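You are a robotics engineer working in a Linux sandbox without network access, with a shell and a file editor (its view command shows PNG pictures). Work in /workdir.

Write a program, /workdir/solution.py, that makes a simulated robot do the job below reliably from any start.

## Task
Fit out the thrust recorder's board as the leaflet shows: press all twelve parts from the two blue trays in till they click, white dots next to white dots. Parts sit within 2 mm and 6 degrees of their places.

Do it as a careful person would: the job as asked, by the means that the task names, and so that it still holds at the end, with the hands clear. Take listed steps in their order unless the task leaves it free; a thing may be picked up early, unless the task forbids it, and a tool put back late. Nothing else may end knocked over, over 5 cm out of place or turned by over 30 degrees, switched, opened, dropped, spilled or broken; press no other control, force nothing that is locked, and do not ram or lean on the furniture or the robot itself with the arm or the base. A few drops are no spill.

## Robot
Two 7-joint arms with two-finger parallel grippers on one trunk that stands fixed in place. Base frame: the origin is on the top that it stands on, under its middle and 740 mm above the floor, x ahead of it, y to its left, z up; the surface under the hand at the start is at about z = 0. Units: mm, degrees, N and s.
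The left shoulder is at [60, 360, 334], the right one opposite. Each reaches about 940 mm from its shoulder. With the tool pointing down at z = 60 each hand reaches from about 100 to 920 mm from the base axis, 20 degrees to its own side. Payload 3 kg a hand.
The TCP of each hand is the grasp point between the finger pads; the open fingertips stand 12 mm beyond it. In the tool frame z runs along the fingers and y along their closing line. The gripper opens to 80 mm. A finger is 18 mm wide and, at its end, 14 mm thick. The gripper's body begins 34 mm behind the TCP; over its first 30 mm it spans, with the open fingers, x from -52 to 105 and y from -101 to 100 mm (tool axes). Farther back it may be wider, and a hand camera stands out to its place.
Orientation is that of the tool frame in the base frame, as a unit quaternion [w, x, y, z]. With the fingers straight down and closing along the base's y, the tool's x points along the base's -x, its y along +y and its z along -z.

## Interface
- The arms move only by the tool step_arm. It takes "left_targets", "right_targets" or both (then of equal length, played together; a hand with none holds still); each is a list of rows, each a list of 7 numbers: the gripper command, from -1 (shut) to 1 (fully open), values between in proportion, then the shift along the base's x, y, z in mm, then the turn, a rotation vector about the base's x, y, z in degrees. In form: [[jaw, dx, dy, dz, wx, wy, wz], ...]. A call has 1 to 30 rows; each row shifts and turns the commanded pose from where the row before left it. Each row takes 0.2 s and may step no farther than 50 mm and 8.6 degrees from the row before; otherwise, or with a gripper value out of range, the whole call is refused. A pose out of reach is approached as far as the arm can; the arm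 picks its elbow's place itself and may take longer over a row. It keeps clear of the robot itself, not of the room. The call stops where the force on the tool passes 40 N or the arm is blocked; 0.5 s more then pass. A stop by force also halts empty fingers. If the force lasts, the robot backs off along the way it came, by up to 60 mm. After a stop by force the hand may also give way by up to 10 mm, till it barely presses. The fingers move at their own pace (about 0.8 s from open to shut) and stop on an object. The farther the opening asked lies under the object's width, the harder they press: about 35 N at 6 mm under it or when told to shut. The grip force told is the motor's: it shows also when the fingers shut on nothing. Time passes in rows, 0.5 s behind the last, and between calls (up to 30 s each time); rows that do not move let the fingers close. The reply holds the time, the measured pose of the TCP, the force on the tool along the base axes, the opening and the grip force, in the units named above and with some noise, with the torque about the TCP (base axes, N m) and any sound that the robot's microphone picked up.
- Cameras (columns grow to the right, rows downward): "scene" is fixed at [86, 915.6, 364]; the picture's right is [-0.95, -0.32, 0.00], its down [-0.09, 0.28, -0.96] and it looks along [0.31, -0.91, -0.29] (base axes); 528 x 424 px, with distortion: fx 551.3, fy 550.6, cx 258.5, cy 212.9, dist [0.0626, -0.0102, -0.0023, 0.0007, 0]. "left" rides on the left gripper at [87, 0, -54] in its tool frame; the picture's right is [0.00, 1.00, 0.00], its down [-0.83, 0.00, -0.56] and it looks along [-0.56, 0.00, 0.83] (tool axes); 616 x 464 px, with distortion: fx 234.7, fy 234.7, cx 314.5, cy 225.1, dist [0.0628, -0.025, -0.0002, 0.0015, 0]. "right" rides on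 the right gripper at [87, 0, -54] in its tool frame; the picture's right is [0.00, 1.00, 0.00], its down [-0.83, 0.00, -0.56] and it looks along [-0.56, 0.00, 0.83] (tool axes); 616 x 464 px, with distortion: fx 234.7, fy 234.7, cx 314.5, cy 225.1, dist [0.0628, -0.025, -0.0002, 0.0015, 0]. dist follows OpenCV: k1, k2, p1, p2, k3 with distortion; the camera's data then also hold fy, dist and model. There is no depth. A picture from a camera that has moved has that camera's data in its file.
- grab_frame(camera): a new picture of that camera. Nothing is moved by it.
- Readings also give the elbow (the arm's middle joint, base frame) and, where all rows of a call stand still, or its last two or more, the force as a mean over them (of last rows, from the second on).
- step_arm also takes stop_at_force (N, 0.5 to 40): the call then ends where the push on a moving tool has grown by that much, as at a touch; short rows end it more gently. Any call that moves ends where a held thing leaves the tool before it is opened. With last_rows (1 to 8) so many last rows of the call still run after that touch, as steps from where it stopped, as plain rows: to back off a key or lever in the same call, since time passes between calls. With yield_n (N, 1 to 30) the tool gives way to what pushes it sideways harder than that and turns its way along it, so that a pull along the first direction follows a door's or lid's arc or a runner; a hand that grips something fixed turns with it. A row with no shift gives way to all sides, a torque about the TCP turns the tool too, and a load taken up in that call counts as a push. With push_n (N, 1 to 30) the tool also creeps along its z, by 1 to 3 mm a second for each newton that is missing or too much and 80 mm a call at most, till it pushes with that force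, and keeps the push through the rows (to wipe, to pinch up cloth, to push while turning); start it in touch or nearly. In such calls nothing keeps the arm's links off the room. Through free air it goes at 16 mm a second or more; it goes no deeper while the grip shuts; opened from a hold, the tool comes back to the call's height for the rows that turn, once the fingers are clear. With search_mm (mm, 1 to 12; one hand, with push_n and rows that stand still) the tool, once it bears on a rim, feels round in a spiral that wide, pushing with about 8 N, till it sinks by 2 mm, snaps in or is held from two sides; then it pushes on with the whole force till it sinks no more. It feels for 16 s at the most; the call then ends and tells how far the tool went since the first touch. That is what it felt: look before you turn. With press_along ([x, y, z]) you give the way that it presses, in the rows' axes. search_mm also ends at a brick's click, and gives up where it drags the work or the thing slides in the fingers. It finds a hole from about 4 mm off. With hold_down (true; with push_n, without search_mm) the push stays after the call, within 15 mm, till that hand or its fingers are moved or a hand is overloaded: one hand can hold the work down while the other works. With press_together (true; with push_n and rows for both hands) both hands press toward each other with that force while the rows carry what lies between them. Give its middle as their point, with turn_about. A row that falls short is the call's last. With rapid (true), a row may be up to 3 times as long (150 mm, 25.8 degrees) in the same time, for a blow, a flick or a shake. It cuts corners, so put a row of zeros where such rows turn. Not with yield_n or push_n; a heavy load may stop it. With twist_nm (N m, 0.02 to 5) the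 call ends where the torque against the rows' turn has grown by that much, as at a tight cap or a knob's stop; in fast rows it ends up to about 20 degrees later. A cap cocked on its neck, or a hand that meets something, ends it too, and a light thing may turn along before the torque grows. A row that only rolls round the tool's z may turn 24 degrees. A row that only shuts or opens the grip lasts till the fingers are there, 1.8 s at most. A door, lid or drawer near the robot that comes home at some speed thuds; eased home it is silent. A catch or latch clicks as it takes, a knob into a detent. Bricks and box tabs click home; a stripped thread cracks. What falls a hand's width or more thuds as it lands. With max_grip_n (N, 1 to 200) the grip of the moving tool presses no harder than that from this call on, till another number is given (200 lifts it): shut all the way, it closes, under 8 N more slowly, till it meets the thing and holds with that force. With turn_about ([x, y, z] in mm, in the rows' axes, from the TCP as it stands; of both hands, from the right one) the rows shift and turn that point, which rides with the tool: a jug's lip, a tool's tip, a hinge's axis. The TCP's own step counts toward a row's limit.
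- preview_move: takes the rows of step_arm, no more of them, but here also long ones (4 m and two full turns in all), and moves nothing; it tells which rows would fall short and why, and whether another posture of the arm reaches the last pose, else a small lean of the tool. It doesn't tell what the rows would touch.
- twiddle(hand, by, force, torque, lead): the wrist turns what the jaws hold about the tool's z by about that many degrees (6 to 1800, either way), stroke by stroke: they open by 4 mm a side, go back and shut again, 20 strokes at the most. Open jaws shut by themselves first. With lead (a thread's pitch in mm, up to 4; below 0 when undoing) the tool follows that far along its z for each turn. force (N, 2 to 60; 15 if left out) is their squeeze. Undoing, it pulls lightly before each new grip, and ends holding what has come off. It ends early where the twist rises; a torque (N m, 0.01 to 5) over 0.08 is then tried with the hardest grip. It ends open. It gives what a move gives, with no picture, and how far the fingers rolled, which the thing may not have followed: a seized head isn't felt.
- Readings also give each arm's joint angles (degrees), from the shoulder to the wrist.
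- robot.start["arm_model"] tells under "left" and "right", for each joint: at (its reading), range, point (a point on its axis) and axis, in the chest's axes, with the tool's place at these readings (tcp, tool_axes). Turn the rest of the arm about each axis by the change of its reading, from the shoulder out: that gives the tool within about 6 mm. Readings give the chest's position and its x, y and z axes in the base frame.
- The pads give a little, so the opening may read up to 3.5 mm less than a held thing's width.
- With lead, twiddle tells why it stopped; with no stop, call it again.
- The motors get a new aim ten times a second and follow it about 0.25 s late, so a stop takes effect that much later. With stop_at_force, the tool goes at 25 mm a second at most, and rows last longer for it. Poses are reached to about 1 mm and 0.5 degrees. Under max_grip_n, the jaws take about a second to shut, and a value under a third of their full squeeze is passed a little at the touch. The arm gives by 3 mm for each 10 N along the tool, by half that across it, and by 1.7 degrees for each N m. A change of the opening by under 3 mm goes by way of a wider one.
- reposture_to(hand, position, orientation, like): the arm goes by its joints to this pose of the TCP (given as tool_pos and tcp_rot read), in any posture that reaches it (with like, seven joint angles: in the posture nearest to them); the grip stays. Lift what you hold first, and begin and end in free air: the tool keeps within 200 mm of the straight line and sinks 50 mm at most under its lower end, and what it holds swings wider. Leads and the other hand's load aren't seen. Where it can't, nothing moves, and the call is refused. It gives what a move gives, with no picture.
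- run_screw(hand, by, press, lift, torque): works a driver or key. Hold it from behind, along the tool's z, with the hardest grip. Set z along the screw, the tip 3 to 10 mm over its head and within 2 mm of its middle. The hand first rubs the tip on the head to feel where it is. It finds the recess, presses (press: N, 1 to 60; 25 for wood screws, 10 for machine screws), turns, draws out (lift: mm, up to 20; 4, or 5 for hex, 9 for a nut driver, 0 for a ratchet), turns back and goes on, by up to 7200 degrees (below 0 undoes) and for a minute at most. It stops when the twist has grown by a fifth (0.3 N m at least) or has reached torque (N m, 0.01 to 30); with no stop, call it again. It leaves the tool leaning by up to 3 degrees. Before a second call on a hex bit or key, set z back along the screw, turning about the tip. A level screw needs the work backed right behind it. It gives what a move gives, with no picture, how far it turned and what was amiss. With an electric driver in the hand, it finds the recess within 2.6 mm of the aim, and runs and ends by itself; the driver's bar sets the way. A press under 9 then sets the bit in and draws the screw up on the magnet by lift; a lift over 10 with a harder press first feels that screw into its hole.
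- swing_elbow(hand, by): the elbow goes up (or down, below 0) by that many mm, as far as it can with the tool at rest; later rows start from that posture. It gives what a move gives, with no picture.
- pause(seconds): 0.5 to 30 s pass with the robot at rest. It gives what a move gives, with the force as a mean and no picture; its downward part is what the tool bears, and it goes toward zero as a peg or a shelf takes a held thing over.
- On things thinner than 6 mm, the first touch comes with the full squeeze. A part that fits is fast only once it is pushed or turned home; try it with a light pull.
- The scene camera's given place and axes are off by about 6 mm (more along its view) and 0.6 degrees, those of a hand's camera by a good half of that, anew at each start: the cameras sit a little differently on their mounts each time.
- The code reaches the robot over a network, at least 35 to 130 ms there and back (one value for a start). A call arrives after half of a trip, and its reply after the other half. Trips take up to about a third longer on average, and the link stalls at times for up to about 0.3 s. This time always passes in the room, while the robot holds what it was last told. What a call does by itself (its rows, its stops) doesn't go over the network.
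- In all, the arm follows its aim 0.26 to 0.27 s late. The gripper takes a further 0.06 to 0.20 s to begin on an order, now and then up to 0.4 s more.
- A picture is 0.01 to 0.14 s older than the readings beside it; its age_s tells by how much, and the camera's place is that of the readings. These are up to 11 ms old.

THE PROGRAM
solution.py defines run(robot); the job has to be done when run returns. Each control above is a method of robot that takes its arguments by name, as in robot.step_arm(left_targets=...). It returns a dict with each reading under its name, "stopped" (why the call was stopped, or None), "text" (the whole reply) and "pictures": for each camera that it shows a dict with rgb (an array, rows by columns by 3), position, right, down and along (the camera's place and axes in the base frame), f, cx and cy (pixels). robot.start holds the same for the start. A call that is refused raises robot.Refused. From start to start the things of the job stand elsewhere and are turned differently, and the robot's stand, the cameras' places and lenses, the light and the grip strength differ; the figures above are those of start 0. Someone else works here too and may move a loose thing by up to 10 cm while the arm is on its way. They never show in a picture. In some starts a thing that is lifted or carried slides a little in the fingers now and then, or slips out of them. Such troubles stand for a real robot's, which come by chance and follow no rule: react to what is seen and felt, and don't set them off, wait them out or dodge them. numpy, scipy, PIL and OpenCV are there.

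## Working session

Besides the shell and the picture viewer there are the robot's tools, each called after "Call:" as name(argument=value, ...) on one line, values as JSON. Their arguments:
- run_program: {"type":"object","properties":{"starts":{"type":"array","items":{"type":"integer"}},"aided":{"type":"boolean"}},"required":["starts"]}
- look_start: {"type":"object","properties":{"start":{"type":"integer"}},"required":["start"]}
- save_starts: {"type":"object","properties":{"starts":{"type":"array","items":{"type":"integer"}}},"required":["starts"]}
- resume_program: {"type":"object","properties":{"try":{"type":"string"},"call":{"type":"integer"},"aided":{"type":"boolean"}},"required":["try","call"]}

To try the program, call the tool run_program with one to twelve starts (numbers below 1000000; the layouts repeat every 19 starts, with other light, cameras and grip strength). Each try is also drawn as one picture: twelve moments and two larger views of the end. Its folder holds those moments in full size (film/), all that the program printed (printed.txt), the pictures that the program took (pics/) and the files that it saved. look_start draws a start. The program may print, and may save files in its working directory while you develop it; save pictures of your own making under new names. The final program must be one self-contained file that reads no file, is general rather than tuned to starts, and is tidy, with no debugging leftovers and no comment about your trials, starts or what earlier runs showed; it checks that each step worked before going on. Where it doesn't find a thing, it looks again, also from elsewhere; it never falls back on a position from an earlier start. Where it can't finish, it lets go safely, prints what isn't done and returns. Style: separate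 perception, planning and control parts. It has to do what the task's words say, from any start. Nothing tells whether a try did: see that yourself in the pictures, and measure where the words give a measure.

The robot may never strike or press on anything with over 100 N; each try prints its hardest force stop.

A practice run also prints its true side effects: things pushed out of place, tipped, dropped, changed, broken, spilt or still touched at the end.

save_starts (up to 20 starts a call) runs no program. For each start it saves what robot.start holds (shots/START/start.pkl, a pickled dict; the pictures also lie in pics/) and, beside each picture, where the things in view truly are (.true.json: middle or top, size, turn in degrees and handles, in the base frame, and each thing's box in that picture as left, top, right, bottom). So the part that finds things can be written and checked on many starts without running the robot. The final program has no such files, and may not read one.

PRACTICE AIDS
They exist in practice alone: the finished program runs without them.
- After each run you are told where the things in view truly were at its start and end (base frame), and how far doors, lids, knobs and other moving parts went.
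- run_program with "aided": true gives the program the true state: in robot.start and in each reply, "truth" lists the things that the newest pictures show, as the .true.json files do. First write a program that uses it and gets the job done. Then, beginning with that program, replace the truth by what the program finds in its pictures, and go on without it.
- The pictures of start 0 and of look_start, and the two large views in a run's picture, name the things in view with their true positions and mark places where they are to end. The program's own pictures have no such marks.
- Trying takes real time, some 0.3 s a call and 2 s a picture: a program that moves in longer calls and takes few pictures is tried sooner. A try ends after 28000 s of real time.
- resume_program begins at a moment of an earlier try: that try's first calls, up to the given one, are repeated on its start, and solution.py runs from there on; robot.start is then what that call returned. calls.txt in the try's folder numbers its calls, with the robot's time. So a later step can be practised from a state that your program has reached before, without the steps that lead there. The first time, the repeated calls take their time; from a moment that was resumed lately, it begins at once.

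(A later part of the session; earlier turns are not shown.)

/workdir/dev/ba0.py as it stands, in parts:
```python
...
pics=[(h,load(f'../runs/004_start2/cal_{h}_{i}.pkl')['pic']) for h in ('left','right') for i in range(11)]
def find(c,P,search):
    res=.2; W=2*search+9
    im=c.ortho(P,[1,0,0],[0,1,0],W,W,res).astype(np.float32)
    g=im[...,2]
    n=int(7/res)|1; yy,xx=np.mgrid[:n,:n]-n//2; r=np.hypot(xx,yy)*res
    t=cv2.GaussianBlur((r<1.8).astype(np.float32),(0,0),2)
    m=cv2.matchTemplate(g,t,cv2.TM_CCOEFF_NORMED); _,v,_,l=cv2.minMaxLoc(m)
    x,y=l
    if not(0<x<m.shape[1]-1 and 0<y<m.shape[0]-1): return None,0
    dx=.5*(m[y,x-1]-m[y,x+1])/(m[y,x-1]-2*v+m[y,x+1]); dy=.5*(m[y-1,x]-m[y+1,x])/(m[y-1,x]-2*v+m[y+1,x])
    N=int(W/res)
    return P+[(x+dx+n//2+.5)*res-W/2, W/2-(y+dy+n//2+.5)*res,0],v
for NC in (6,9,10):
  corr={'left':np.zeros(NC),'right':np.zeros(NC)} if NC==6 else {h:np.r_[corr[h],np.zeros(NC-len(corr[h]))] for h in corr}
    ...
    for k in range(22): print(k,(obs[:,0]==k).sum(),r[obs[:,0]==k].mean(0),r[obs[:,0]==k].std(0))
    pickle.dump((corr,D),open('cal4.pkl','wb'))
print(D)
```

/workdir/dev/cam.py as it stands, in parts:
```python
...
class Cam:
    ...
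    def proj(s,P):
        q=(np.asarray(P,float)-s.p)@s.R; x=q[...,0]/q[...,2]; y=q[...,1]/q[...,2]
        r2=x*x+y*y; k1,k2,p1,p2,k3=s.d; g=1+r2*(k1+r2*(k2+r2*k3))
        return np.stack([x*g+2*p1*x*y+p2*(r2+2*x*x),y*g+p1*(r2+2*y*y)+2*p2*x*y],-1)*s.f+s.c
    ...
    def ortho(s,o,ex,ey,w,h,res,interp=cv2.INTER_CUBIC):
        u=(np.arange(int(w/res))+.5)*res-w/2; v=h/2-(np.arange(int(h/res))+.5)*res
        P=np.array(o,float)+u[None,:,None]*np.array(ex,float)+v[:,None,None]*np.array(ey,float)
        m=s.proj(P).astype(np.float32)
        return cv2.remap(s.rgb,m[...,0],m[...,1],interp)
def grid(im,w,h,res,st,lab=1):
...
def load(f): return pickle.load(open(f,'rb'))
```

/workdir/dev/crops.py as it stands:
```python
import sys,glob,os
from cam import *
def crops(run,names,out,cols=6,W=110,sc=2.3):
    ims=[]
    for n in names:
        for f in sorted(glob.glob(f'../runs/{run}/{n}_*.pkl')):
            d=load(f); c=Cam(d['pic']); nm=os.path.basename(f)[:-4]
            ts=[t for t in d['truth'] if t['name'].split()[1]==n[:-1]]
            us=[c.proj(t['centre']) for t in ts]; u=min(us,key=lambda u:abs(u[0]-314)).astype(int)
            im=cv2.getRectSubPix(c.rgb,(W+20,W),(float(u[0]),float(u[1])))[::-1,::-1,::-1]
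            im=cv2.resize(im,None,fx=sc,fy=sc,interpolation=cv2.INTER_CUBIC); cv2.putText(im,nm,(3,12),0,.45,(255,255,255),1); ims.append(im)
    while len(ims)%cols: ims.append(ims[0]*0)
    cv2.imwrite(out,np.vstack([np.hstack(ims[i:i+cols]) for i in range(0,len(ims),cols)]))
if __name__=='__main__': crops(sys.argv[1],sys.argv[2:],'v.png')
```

View /workdir/dev/v.png

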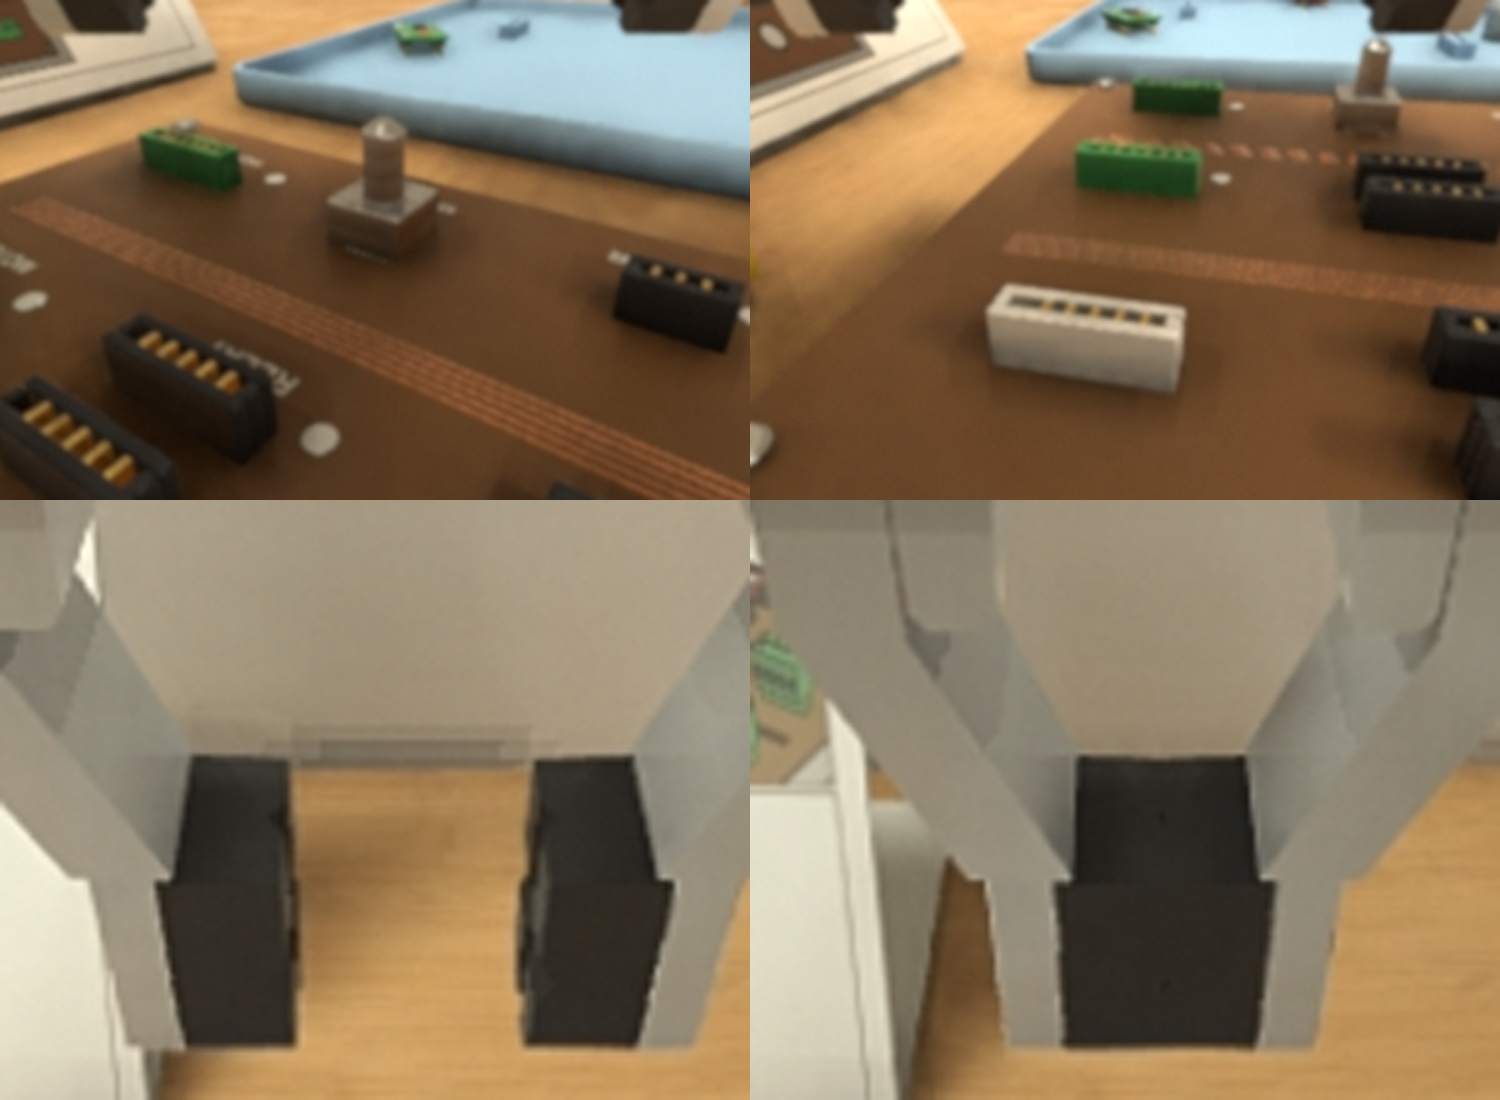

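Call:
run_program(starts=[4,16], aided=true)

```text
start 4: the program ran to its end; ended at 204 s after 198 calls; force stops 2, the hardest at 40 N; side effects: none; picture: runs/006_start4/film.png
truly, at the start (base frame, mm): recorder carrier board middle [365.0, 40.0, 18.0], turned -90.0 degrees; blue processor module middle [193.0, 234.0, 6.0], turned -140.0 degrees; green amplifier module middle [268.0, 385.0, 9.0], turned 90.0 degrees; green amplifier module middle [487.0, -297.0, 5.0], turned 93.0 degrees; red current module middle [408.0, -275.0, 10.0], turned 164.0 degrees; purple clock module middle [298.0, 264.0, 12.0], turned -40.0 degrees; teal display module middle [432.0, 220.0, 10.0], turned -65.0 degrees; orange relay middle [467.0, 128.0, 10.0], turned 34.0 degrees; black buzzer middle [380.0, 173.0, 8.0], turned 66.0 degrees; yellow fuse middle [398.0, -165.0, 6.0], turned 75.0 degrees; green terminal plug middle [389.0, -341.0, 6.0], turned -3.0 degrees; green terminal plug middle [253.0, 146.0, 6.0], turned -97.0 degrees; silver menu knob middle [223.0, -264.0, 8.0], turned 90.0 degrees; thrust recorder leaflet middle [606.0, 19.0, 133.0], turned -90.0 degrees; blue module tray middle [365.0, 295.0, 7.0], turned -90.0 degrees; blue parts tray middle [365.0, -215.0, 7.0], turned -90.0 degrees
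truly, at the end (base frame, mm): recorder carrier board middle [365.0, 40.0, 18.0], turned -90.0 degrees; blue processor module middle [193.0, 234.0, 6.0], turned -140.0 degrees; green amplifier module middle [268.0, 385.0, 9.0], turned 90.0 degrees; green amplifier module middle [487.0, -297.0, 5.0], turned 93.0 degrees; red current module middle [408.0, -275.0, 10.0], turned 164.0 degrees; purple clock module middle [298.0, 265.0, 12.0], turned -43.0 degrees; teal display module middle [432.0, 220.0, 10.0], turned -65.0 degrees; orange relay middle [467.0, 128.0, 10.0], turned 34.0 degrees; black buzzer middle [380.0, 173.0, 8.0], turned 66.0 degrees; yellow fuse middle [398.0, -165.0, 6.0], turned 75.0 degrees; green terminal plug middle [389.0, -341.0, 6.0], turned -3.0 degrees; green terminal plug middle [253.0, 146.0, 6.0], turned -97.0 degrees; silver menu knob middle [223.0, -264.0, 8.0], turned 90.0 degrees; blue parts tray middle [365.0, -215.0, 7.0], turned -90.0 degrees; blue module tray middle [365.0, 295.0, 7.0], turned -90.0 degrees; teal junior t-shirt middle [366.0, 599.0, 38.0]
0.11] F [-0.1, 0.9, 0.2] w 80.1 {'t': 181.2, 'stops so far': '2, the hardest at 40 N'}
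right go [404.6 -89.1  51.4] err [ 1.4  0.2 -2.1] [-0.16  0.01 -0.11] F [0.6, 0.5, -0.1] w 80.1 {'t': 182.6, 'stops so far': '2, the hardest at 40 N'}
right go [404.6 -89.1 101.4] err [ 0.9  0.5 -2.1] [ 0.    0.   -0.11] F [-0.6, -0.1, 0.1] w 80.1 {'t': 183.6, 'stops so far': '2, the hardest at 40 N'}
right go [ 425.5 -192.5   82.1] err [ 1.1 -0.3 -1.3] [ 0.23  0.1  -0.09] F [-0.8, -0.9, -0.2] w 80.1 {'t': 187.8, 'stops so far': '2, the hardest at 40 N'}
right go [ 425.5 -192.5   32.1] err [ 2.  -0.7 -0.9] [ 0.04 -0.07 -0.1 ] F [-0.5, -0.5, 0.2] w 80.1 {'t': 189.2, 'stops so far': '2, the hardest at 40 N'}
right go [ 425.5 -192.5   82.1] err [ 2.3 -0.9 -1.5] [ 0.12  0.14 -0.12] F [-0.2, -0.2, 0.2] w 80.1 {'t': 190.2, 'stops so far': '2, the hardest at 40 N'}
right go [ 451.9 -218.9  101.4] err [ 1.8 -0.5 -1.7] [ 0.06 -0.15 -0.03] F [-0.6, -1.4, 0.6] w 80.1 {'t': 191.8, 'stops so far': '2, the hardest at 40 N'}
right go [ 451.9 -218.9   51.4] err [ 0.9 -0.  -1.8] [-0.09 -0.21 -0.03] F [0.0, 0.3, 1.0] w 80.1 {'t': 193.2, 'stops so far': '2, the hardest at 40 N'}
right go [ 451.9 -218.9  101.4] err [ 1.7 -0.5 -2. ] [ 0.06 -0.15 -0.03] F [0.8, 0.1, -1.3] w 80.1 {'t': 194.2, 'stops so far': '2, the hardest at 40 N'}
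right go [ 451.9 -218.9  170. ] err [ 1.5 -0.1 -2.1] [0.   0.23 0.11] F [-0.4, 0.5, 0.1] w 80.1 {'t': 196.2, 'stops so far': '2, the hardest at 40 N'}
right go [ 350. -264.  160.] err [ 1.8  0.1 -1.9] [ 0.11  0.11 -0.11] F [0.5, 0.8, -0.1] w 80.1 {'t': 197.6, 'stops so far': '2, the hardest at 40 N'}
skip menu0_0
right go [ 299.2 -264.   103.4] err [ 1.2 -0.8 -2. ] [ 0.   -0.11 -0.23] F [0.5, -0.7, -0.1] w 80.1 {'t': 199.0, 'stops so far': '2, the hardest at 40 N'}
right go [ 299.2 -264.    53.4] err [ 0.6 -0.1 -2.5] [ 0.    0.   -0.23] F [0.1, 0.3, -0.2] w 80.1 {'t': 200.4, 'stops so far': '2, the hardest at 40 N'}
right go [ 299.2 -264.   103.4] err [ 1.2 -0.1 -2.3] [ 0.    0.   -0.23] F [-0.7, 0.4, -1.2] w 80.1 {'t': 201.4, 'stops so far': '2, the hardest at 40 N'}
skip menu0_-85
skip menu0_-85t
skip menu0_85
skip menu0_85t
skip menu0_-45
skip menu0_-45t
right go [ 299.2 -264.   170. ] err [  1.4  -0.3 -56.4] [ 0.    0.   -0.23] F [0.8, -1.0, -1.1] w 80.1 {'t': 202.8, 'stops so far': '2, the hardest at 40 N'}
right go [ 350 -400  250] err [ -49.   135.  -135.5] [ 0.    0.11 -0.23] F [-0.2, 0.3, 0.7] w 80.1 {'t': 203.5, 'stops so far': '2, the hardest at 40 N'}

start 16: the program ran to its end; ended at 220 s after 199 calls; force stops 0; side effects: none; picture: runs/006_start16/film.png
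truly, at the start (base frame, mm): recorder carrier board middle [306.0, 101.0, 18.0], turned -87.0 degrees; blue processor module middle [254.0, 330.0, 10.0], turned -45.0 degrees; green amplifier module middle [143.0, 195.0, 5.0], turned -95.0 degrees; green amplifier module middle [219.0, -250.0, 9.0], turned -139.0 degrees; red current module middle [223.0, -84.0, 10.0], turned -3.0 degrees; purple clock module middle [392.0, 433.0, 10.0], turned -46.0 degrees; teal display module middle [258.0, 263.0, 10.0], turned 156.0 degrees; orange relay middle [271.0, -46.0, 10.0], turned 6.0 degrees; black buzzer middle [413.0, 177.0, 8.0], turned 115.0 degrees; yellow fuse middle [185.0, 33.0, 9.0], turned -97.0 degrees; green terminal plug middle [406.0, 33.0, 6.0], turned 124.0 degrees; green terminal plug middle [357.0, 289.0, 10.0], turned -61.0 degrees; silver menu knob middle [375.0, -143.0, 12.0], turned 23.0 degrees; thrust recorder leaflet middle [567.0, 77.0, 133.0], turned -89.0 degrees; blue parts tray middle [310.0, -167.0, 7.0], turned -92.0 degrees; blue module tray middle [315.0, 345.0, 7.0], turned -90.0 degrees
truly, at the end (base frame, mm): recorder carrier board middle [306.0, 101.0, 18.0], turned -87.0 degrees; green amplifier module middle [143.0, 195.0, 5.0], turned -95.0 degrees; green amplifier module middle [219.0, -250.0, 9.0], turned -139.0 degrees; red current module middle [223.0, -84.0, 10.0], turned -3.0 degrees; teal display module middle [258.0, 263.0, 10.0], turned 156.0 degrees; orange relay middle [271.0, -46.0, 10.0], turned 6.0 degrees; black buzzer middle [413.0, 177.0, 8.0], turned 115.0 degrees; yellow fuse middle [185.0, 33.0, 9.0], turned -97.0 degrees; green terminal plug middle [406.0, 33.0, 6.0], turned 124.0 degrees; green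 terminal plug middle [357.0, 289.0, 10.0], turned -61.0 degrees; silver menu knob middle [375.0, -143.0, 12.0], turned 23.0 degrees; blue module tray middle [315.0, 345.0, 7.0], turned -90.0 degrees; yellow duster middle [291.0, -494.0, 17.0]; blue parts tray middle [310.0, -167.0, 7.0], turned -92.0 degrees; white laundry tub middle [310.0, 660.0, 35.0], turned 0.0 degrees; thrust recorder leaflet middle [567.0, 77.0, 133.0], turned -89.0 degrees
 -0.1, -0.6] w 80.0 {'t': 178.7}
right go [ 413.9 -143.    38.1] err [ 1.3 -0.8 -1.3] [ 0.33  0.18 -0.39] F [-0.2, -0.5, 0.9] w 80.0 {'t': 180.1}
right go [ 413.9 -143.    88.1] err [ 1.7 -0.1 -0.8] [ 0.44  0.29 -0.37] F [0.7, 0.4, 0.8] w 80.0 {'t': 181.3}
right go [ 451.2 -143.   107.4] err [ 1.2  0.  -0.9] [ 0.23  0.23 -0.57] F [0.4, -0.3, -0.1] w 80.0 {'t': 183.1}
right go [ 451.2 -143.    57.4] err [ 2.1 -1.1 -2.3] [ 0.11  0.11 -0.57] F [-0.1, -0.5, 0.5] w 80.0 {'t': 184.6}
right go [ 451.2 -143.   107.4] err [ 1.6 -0.2 -1.2] [ 0.23  0.11 -0.57] F [0.5, 0.2, -0.2] w 80.0 {'t': 185.7}
right go [ 378.4 -181.8   88.1] err [ 0.5 -0.3 -0.9] [ 0.08 -0.16 -0.46] F [-0.4, -0.5, 0.1] w 80.0 {'t': 189.0}
right go [ 378.4 -181.8   38.1] err [1.4 0.5 0.3] [ 0.16 -0.19 -0.28] F [-0.7, -0.2, 0.1] w 80.0 {'t': 190.4}
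right go [ 378.4 -181.8   88.1] err [ 1.2  1.4 -0.9] [ 0.23 -0.11 -0.3 ] F [-0.3, 0.5, 0.0] w 80.0 {'t': 191.6}
right go [ 381.6 -218.9  107.4] err [1.7 1.  0.2] [-0.32 -0.18 -0.38] F [0.0, -0.3, 0.0] w 80.0 {'t': 193.3}
right go [ 381.6 -218.9   57.4] err [ 2.3  0.6 -0.9] [ 0.16  0.01 -0.38] F [0.2, -0.2, -0.4] w 80.0 {'t': 194.7}
right go [ 381.6 -218.9  107.4] err [ 2.   0.4 -1.2] [ 0.16  0.01 -0.38] F [0.4, -0.1, -0.1] w 80.0 {'t': 195.9}
right go [ 378.4 -104.2   88.1] err [ 2. -1. -1.] [-0.22  0.11 -0.64] F [0.3, 0.4, 0.4] w 80.0 {'t': 201.3}
right go [ 378.4 -104.2   38.1] err [ 2.3 -0.8 -0.7] [-0.22  0.15 -0.8 ] F [0.4, -0.1, -0.8] w 80.0 {'t': 202.8}
right go [ 378.4 -104.2   88.1] err [ 2.5 -0.4 -2.1] [-0.06  0.11 -0.64] F [-0.6, -0.1, -0.3] w 80.0 {'t': 203.9}
right go [381.6 -67.1 107.4] err [ 3.4  0.3 -0.8] [-0.01 -0.16 -0.27] F [0.2, 0.0, -0.4] w 80.0 {'t': 205.6}
right go [381.6 -67.1  57.4] err [ 2.4 -0.4 -0.6] [ 0.07 -0.25 -0.27] F [0.1, -0.8, -0.2] w 80.0 {'t': 207.0}
right go [381.6 -67.1 107.4] err [ 3.4 -0.8 -1.1] [ 0.23 -0.25 -0.27] F [0.1, 0.1, 0.6] w 80.0 {'t': 208.2}
right go [ 402.5 -170.5   88.1] err [ 2.  -0.3 -0.9] [ 0.12 -0.16 -0.59] F [0.3, 0.5, -0.2] w 80.0 {'t': 212.5}
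right go [ 402.5 -170.5   38.1] err [ 1.9  0.9 -0.3] [ 0.1  -0.12 -0.45] F [-0.2, 0.4, -0.3] w 80.0 {'t': 214.2}
right go [ 402.5 -170.5   88.1] err [ 1.9  0.8 -2.8] [ 0.15 -0.02 -0.46] F [-0.7, 0.7, 0.1] w 80.0 {'t': 215.3}
skip menu0_-45t
right go [ 402.5 -170.5  170. ] err [ 1.6 -1.9 -0.7] [ 0.11 -0.23 -0.57] F [0.7, -0.1, -1.1] w 80.0 {'t': 217.6}
right go [ 350 -400  250] err [ 1.5 -0.6 -1.1] [-0.11  0.   -0.46] F [0.5, -0.1, -0.9] w 80.0 {'t': 219.6}
```

```bash
cd /workdir/dev; grep -n -B1 -A1 STOP ../runs/006_start4/printed.txt | cut -c1-170; python3 - <<'E'
from crops import *
crops('006_start16',['clock0','display0','relay0','buzzer0','menu0'],'v1.png',cols=8,W=120,sc=1.6)
crops('006_start4',['fuse0','clock0','display0'],'v2.png',cols=8,W=120,sc=1.6)
cv2.imwrite('v.png',np.vstack([cv2.imread('v1.png'),cv2.imread('v2.png')]))
E
```

```text
73-left go [418.9 173.   84.1] err [-0.6  1.6 -1.6] [-0.11  0.07 -0.03] F [0.4, 0.9, -0.3] w 80.2 {'t': 91.7}
74:STOP stopped in row 4 (left hand): the force on the tool passed its limit at 40 N (the readings are from after the stop); the commanded pose is now the measured one
75-left go [418.9 173.   34.1] err [0.2 1.4 5.3] [-0.22  0.18 -0.05] F [0.2, -0.5, 1.8] w 80.1 {'t': 92.9, 'stops so far': '1, the hardest at 40 N', 'stopped in row 4 (le
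--
92-left go [407.5 145.5  84.1] err [ 0.4 -0.3 -0.3] [ 0.22 -0.29 -0.18] F [-0.2, -0.3, -0.3] w 80.2 {'t': 123.8, 'stops so far': '1, the hardest at 40 N'}
93:STOP stopped in row 4 (left hand): the force on the tool passed its limit at 40 N (the readings are from after the stop); the commanded pose is now the measured one
94-left go [407.5 145.5  34.1] err [-0.2 -0.3  5.6] [-0.04 -0.03 -0.22] F [-1.2, 0.0, 3.2] w 80.2 {'t': 124.9, 'stops so far': '2, the hardest at 40 N', 'stopped in row 4
```

View /workdir/dev/v.png

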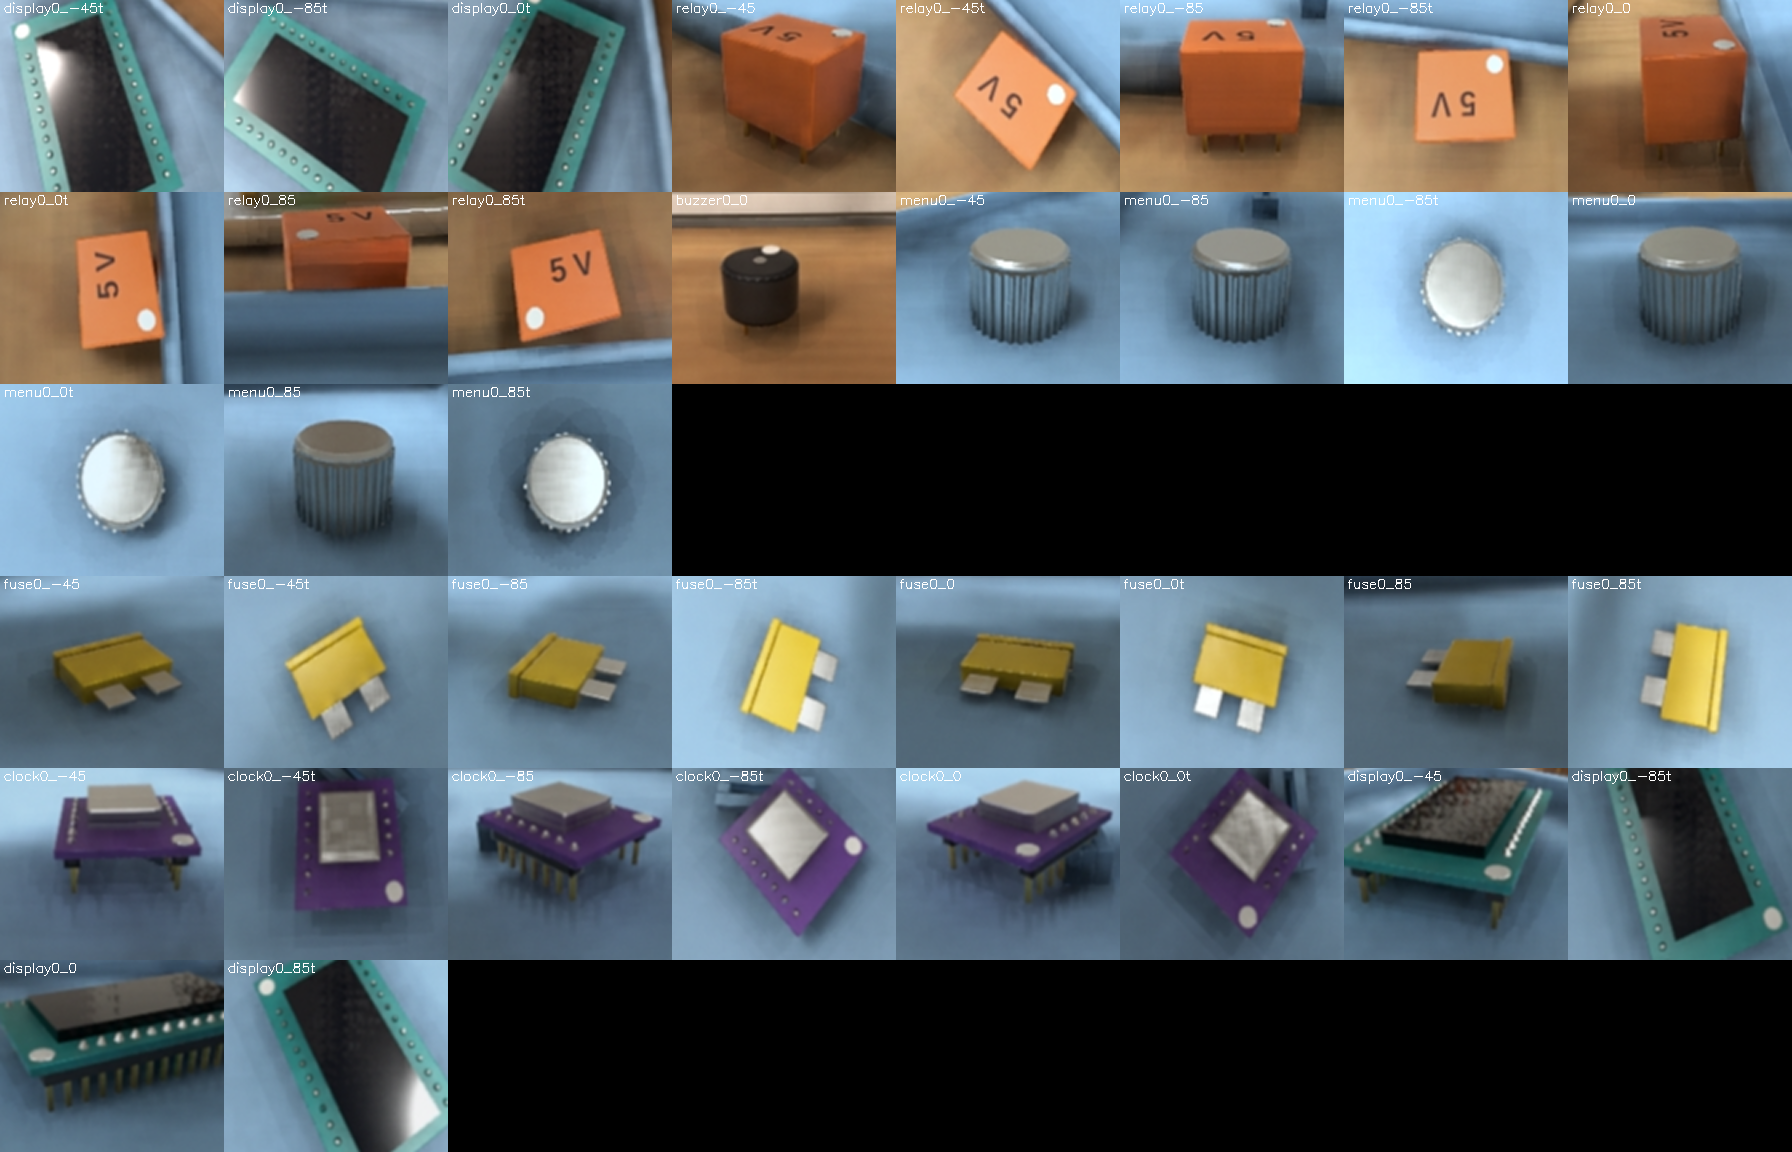

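```bash
cd /workdir/dev; cat > cal0.py <<'E'
src=open('ba0.py').read()
from cam import *
from scipy.optimize import least_squares
exec(src[src.index('def find'):src.index('for NC in')])
import glob
np.set_printoptions(precision=2,suppress=True,linewidth=160)
def Rz(a): return Rot.from_euler('z',a,degrees=True).as_matrix()
_,D=pickle.load(open('cal4.pkl','rb'))
D0=(D-[325,16,0])@Rz(-92.2); D0[:,2]=18
def calib(run,h,extra=[]):
    ds=[load(f) for f in sorted(glob.glob(f'../runs/{run}/cal_{h}_*.pkl'))+extra]
    t=[t for t in ds[1]['truth'] if 'carrier' in t['name']][0]
    x=np.r_[np.zeros(6),t['centre'][:2],t['yaw']]
    W=lambda x:D0@Rz(x[8]).T+[x[6],x[7],0]
    for search in (8,4,2):
        obs=[]
        for d in ds:
            c=Cam(d['pic'],x[:6]); o=[]
            for j,P in enumerate(W(x)):
                uv=c.proj(P)
                if not(8<uv[0]<608 and 8<uv[1]<420): continue
                Q,v=find(c,P,search)
                if v>.91: o.append((j,*c.proj(Q)))
            obs.append(np.array(o).reshape(-1,3))
        res=lambda x:np.concatenate([(Cam(d['pic'],x[:6]).proj(W(x)[o[:,0].astype(int)])-o[:,1:]).ravel() for d,o in zip(ds,obs)])
        x=least_squares(res,x,loss='soft_l1',f_scale=.3).x
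    print(run,h,x,'truth',t['centre'],t['yaw'],'n',len(res(x))//2,'rms',res(x).std().round(2))
    return x
if __name__=='__main__':
    print(D0.T)
    C={}
    for run in ('005_start1','006_start4','006_start16'):
        for h in ('left','right'): C[run,h]=calib(run,h)
    pickle.dump(C,open('cals.pkl','wb'))
    x=C['005_start1','left']; R=Rz(x[8])
    out=[]
    for z in (18,25):
        acc=0;ws=0
        for k in range(6):
            c=Cam(load(f'../runs/005_start1/bd_{k}.pkl')['pic'],x[:6])
            o=np.r_[x[6:8],z]; w,h,res=224,152,.16
            im=c.ortho(o,R[:,0],R[:,1],w,h,res).astype(float)
            u=(np.arange(int(w/res))+.5)*res-w/2; v=h/2-(np.arange(int(h/res))+.5)*res
            q=(c.p-o)@R; wt=np.exp(-((u[None]-q[0])**2+(v[:,None]-q[1])**2)/200)*(im.sum(2)>0)+1e-99
            acc=acc+im*wt[...,None]; ws=ws+wt[...,None]
        out.append(grid((acc/ws).astype(np.uint8),w,h,res,10))
    cv2.imwrite('v.png',out[1]); cv2.imwrite('v1.png',out[0])
E
python3 cal0.py
```

```text
[[-85.77 -39.7    8.4  -90.82 -28.76  17.83  60.97 -83.99 -13.76  60.88]
 [ 32.8   32.77  33.68 -10.81 -12.32  -9.4   -7.44 -58.3  -51.41 -51.52]
 [ 18.    18.    18.    18.    18.    18.    18.    18.    18.    18.  ]]
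005_start1 left [  1.59  -0.55  -0.55   0.14  -0.23   0.44 336.74 -80.48  -3.09] truth [338.0, -80.0, 18.0] -3.0 n 48 rms 0.17
005_start1 right [  2.9   -0.74  -5.15  -0.12  -0.1    0.04 337.92 -79.72  -2.82] truth [338.0, -80.0, 18.0] -3.0 n 50 rms 0.15
006_start4 left [  2.23  -4.06   2.61   0.49   0.07   0.79 366.09  39.34 -90.47] truth [365.0, 40.0, 18.0] -90.0 n 49 rms 0.17
006_start4 right [  1.54   0.55   0.46   0.03   0.23  -0.67 365.48  40.58 -89.45] truth [365.0, 40.0, 18.0] -90.0 n 48 rms 0.17
006_start16 left [ -2.53   1.86  -1.02   0.13  -0.17   0.62 307.62 102.37 -87.29] truth [306.0, 101.0, 18.0] -87.0 n 48 rms 0.18
006_start16 right [  2.18  -0.89   2.52   0.15  -0.29  -0.09 306.07 101.48 -86.7 ] truth [306.0, 101.0, 18.0] -87.0 n 48 rms 0.15
```

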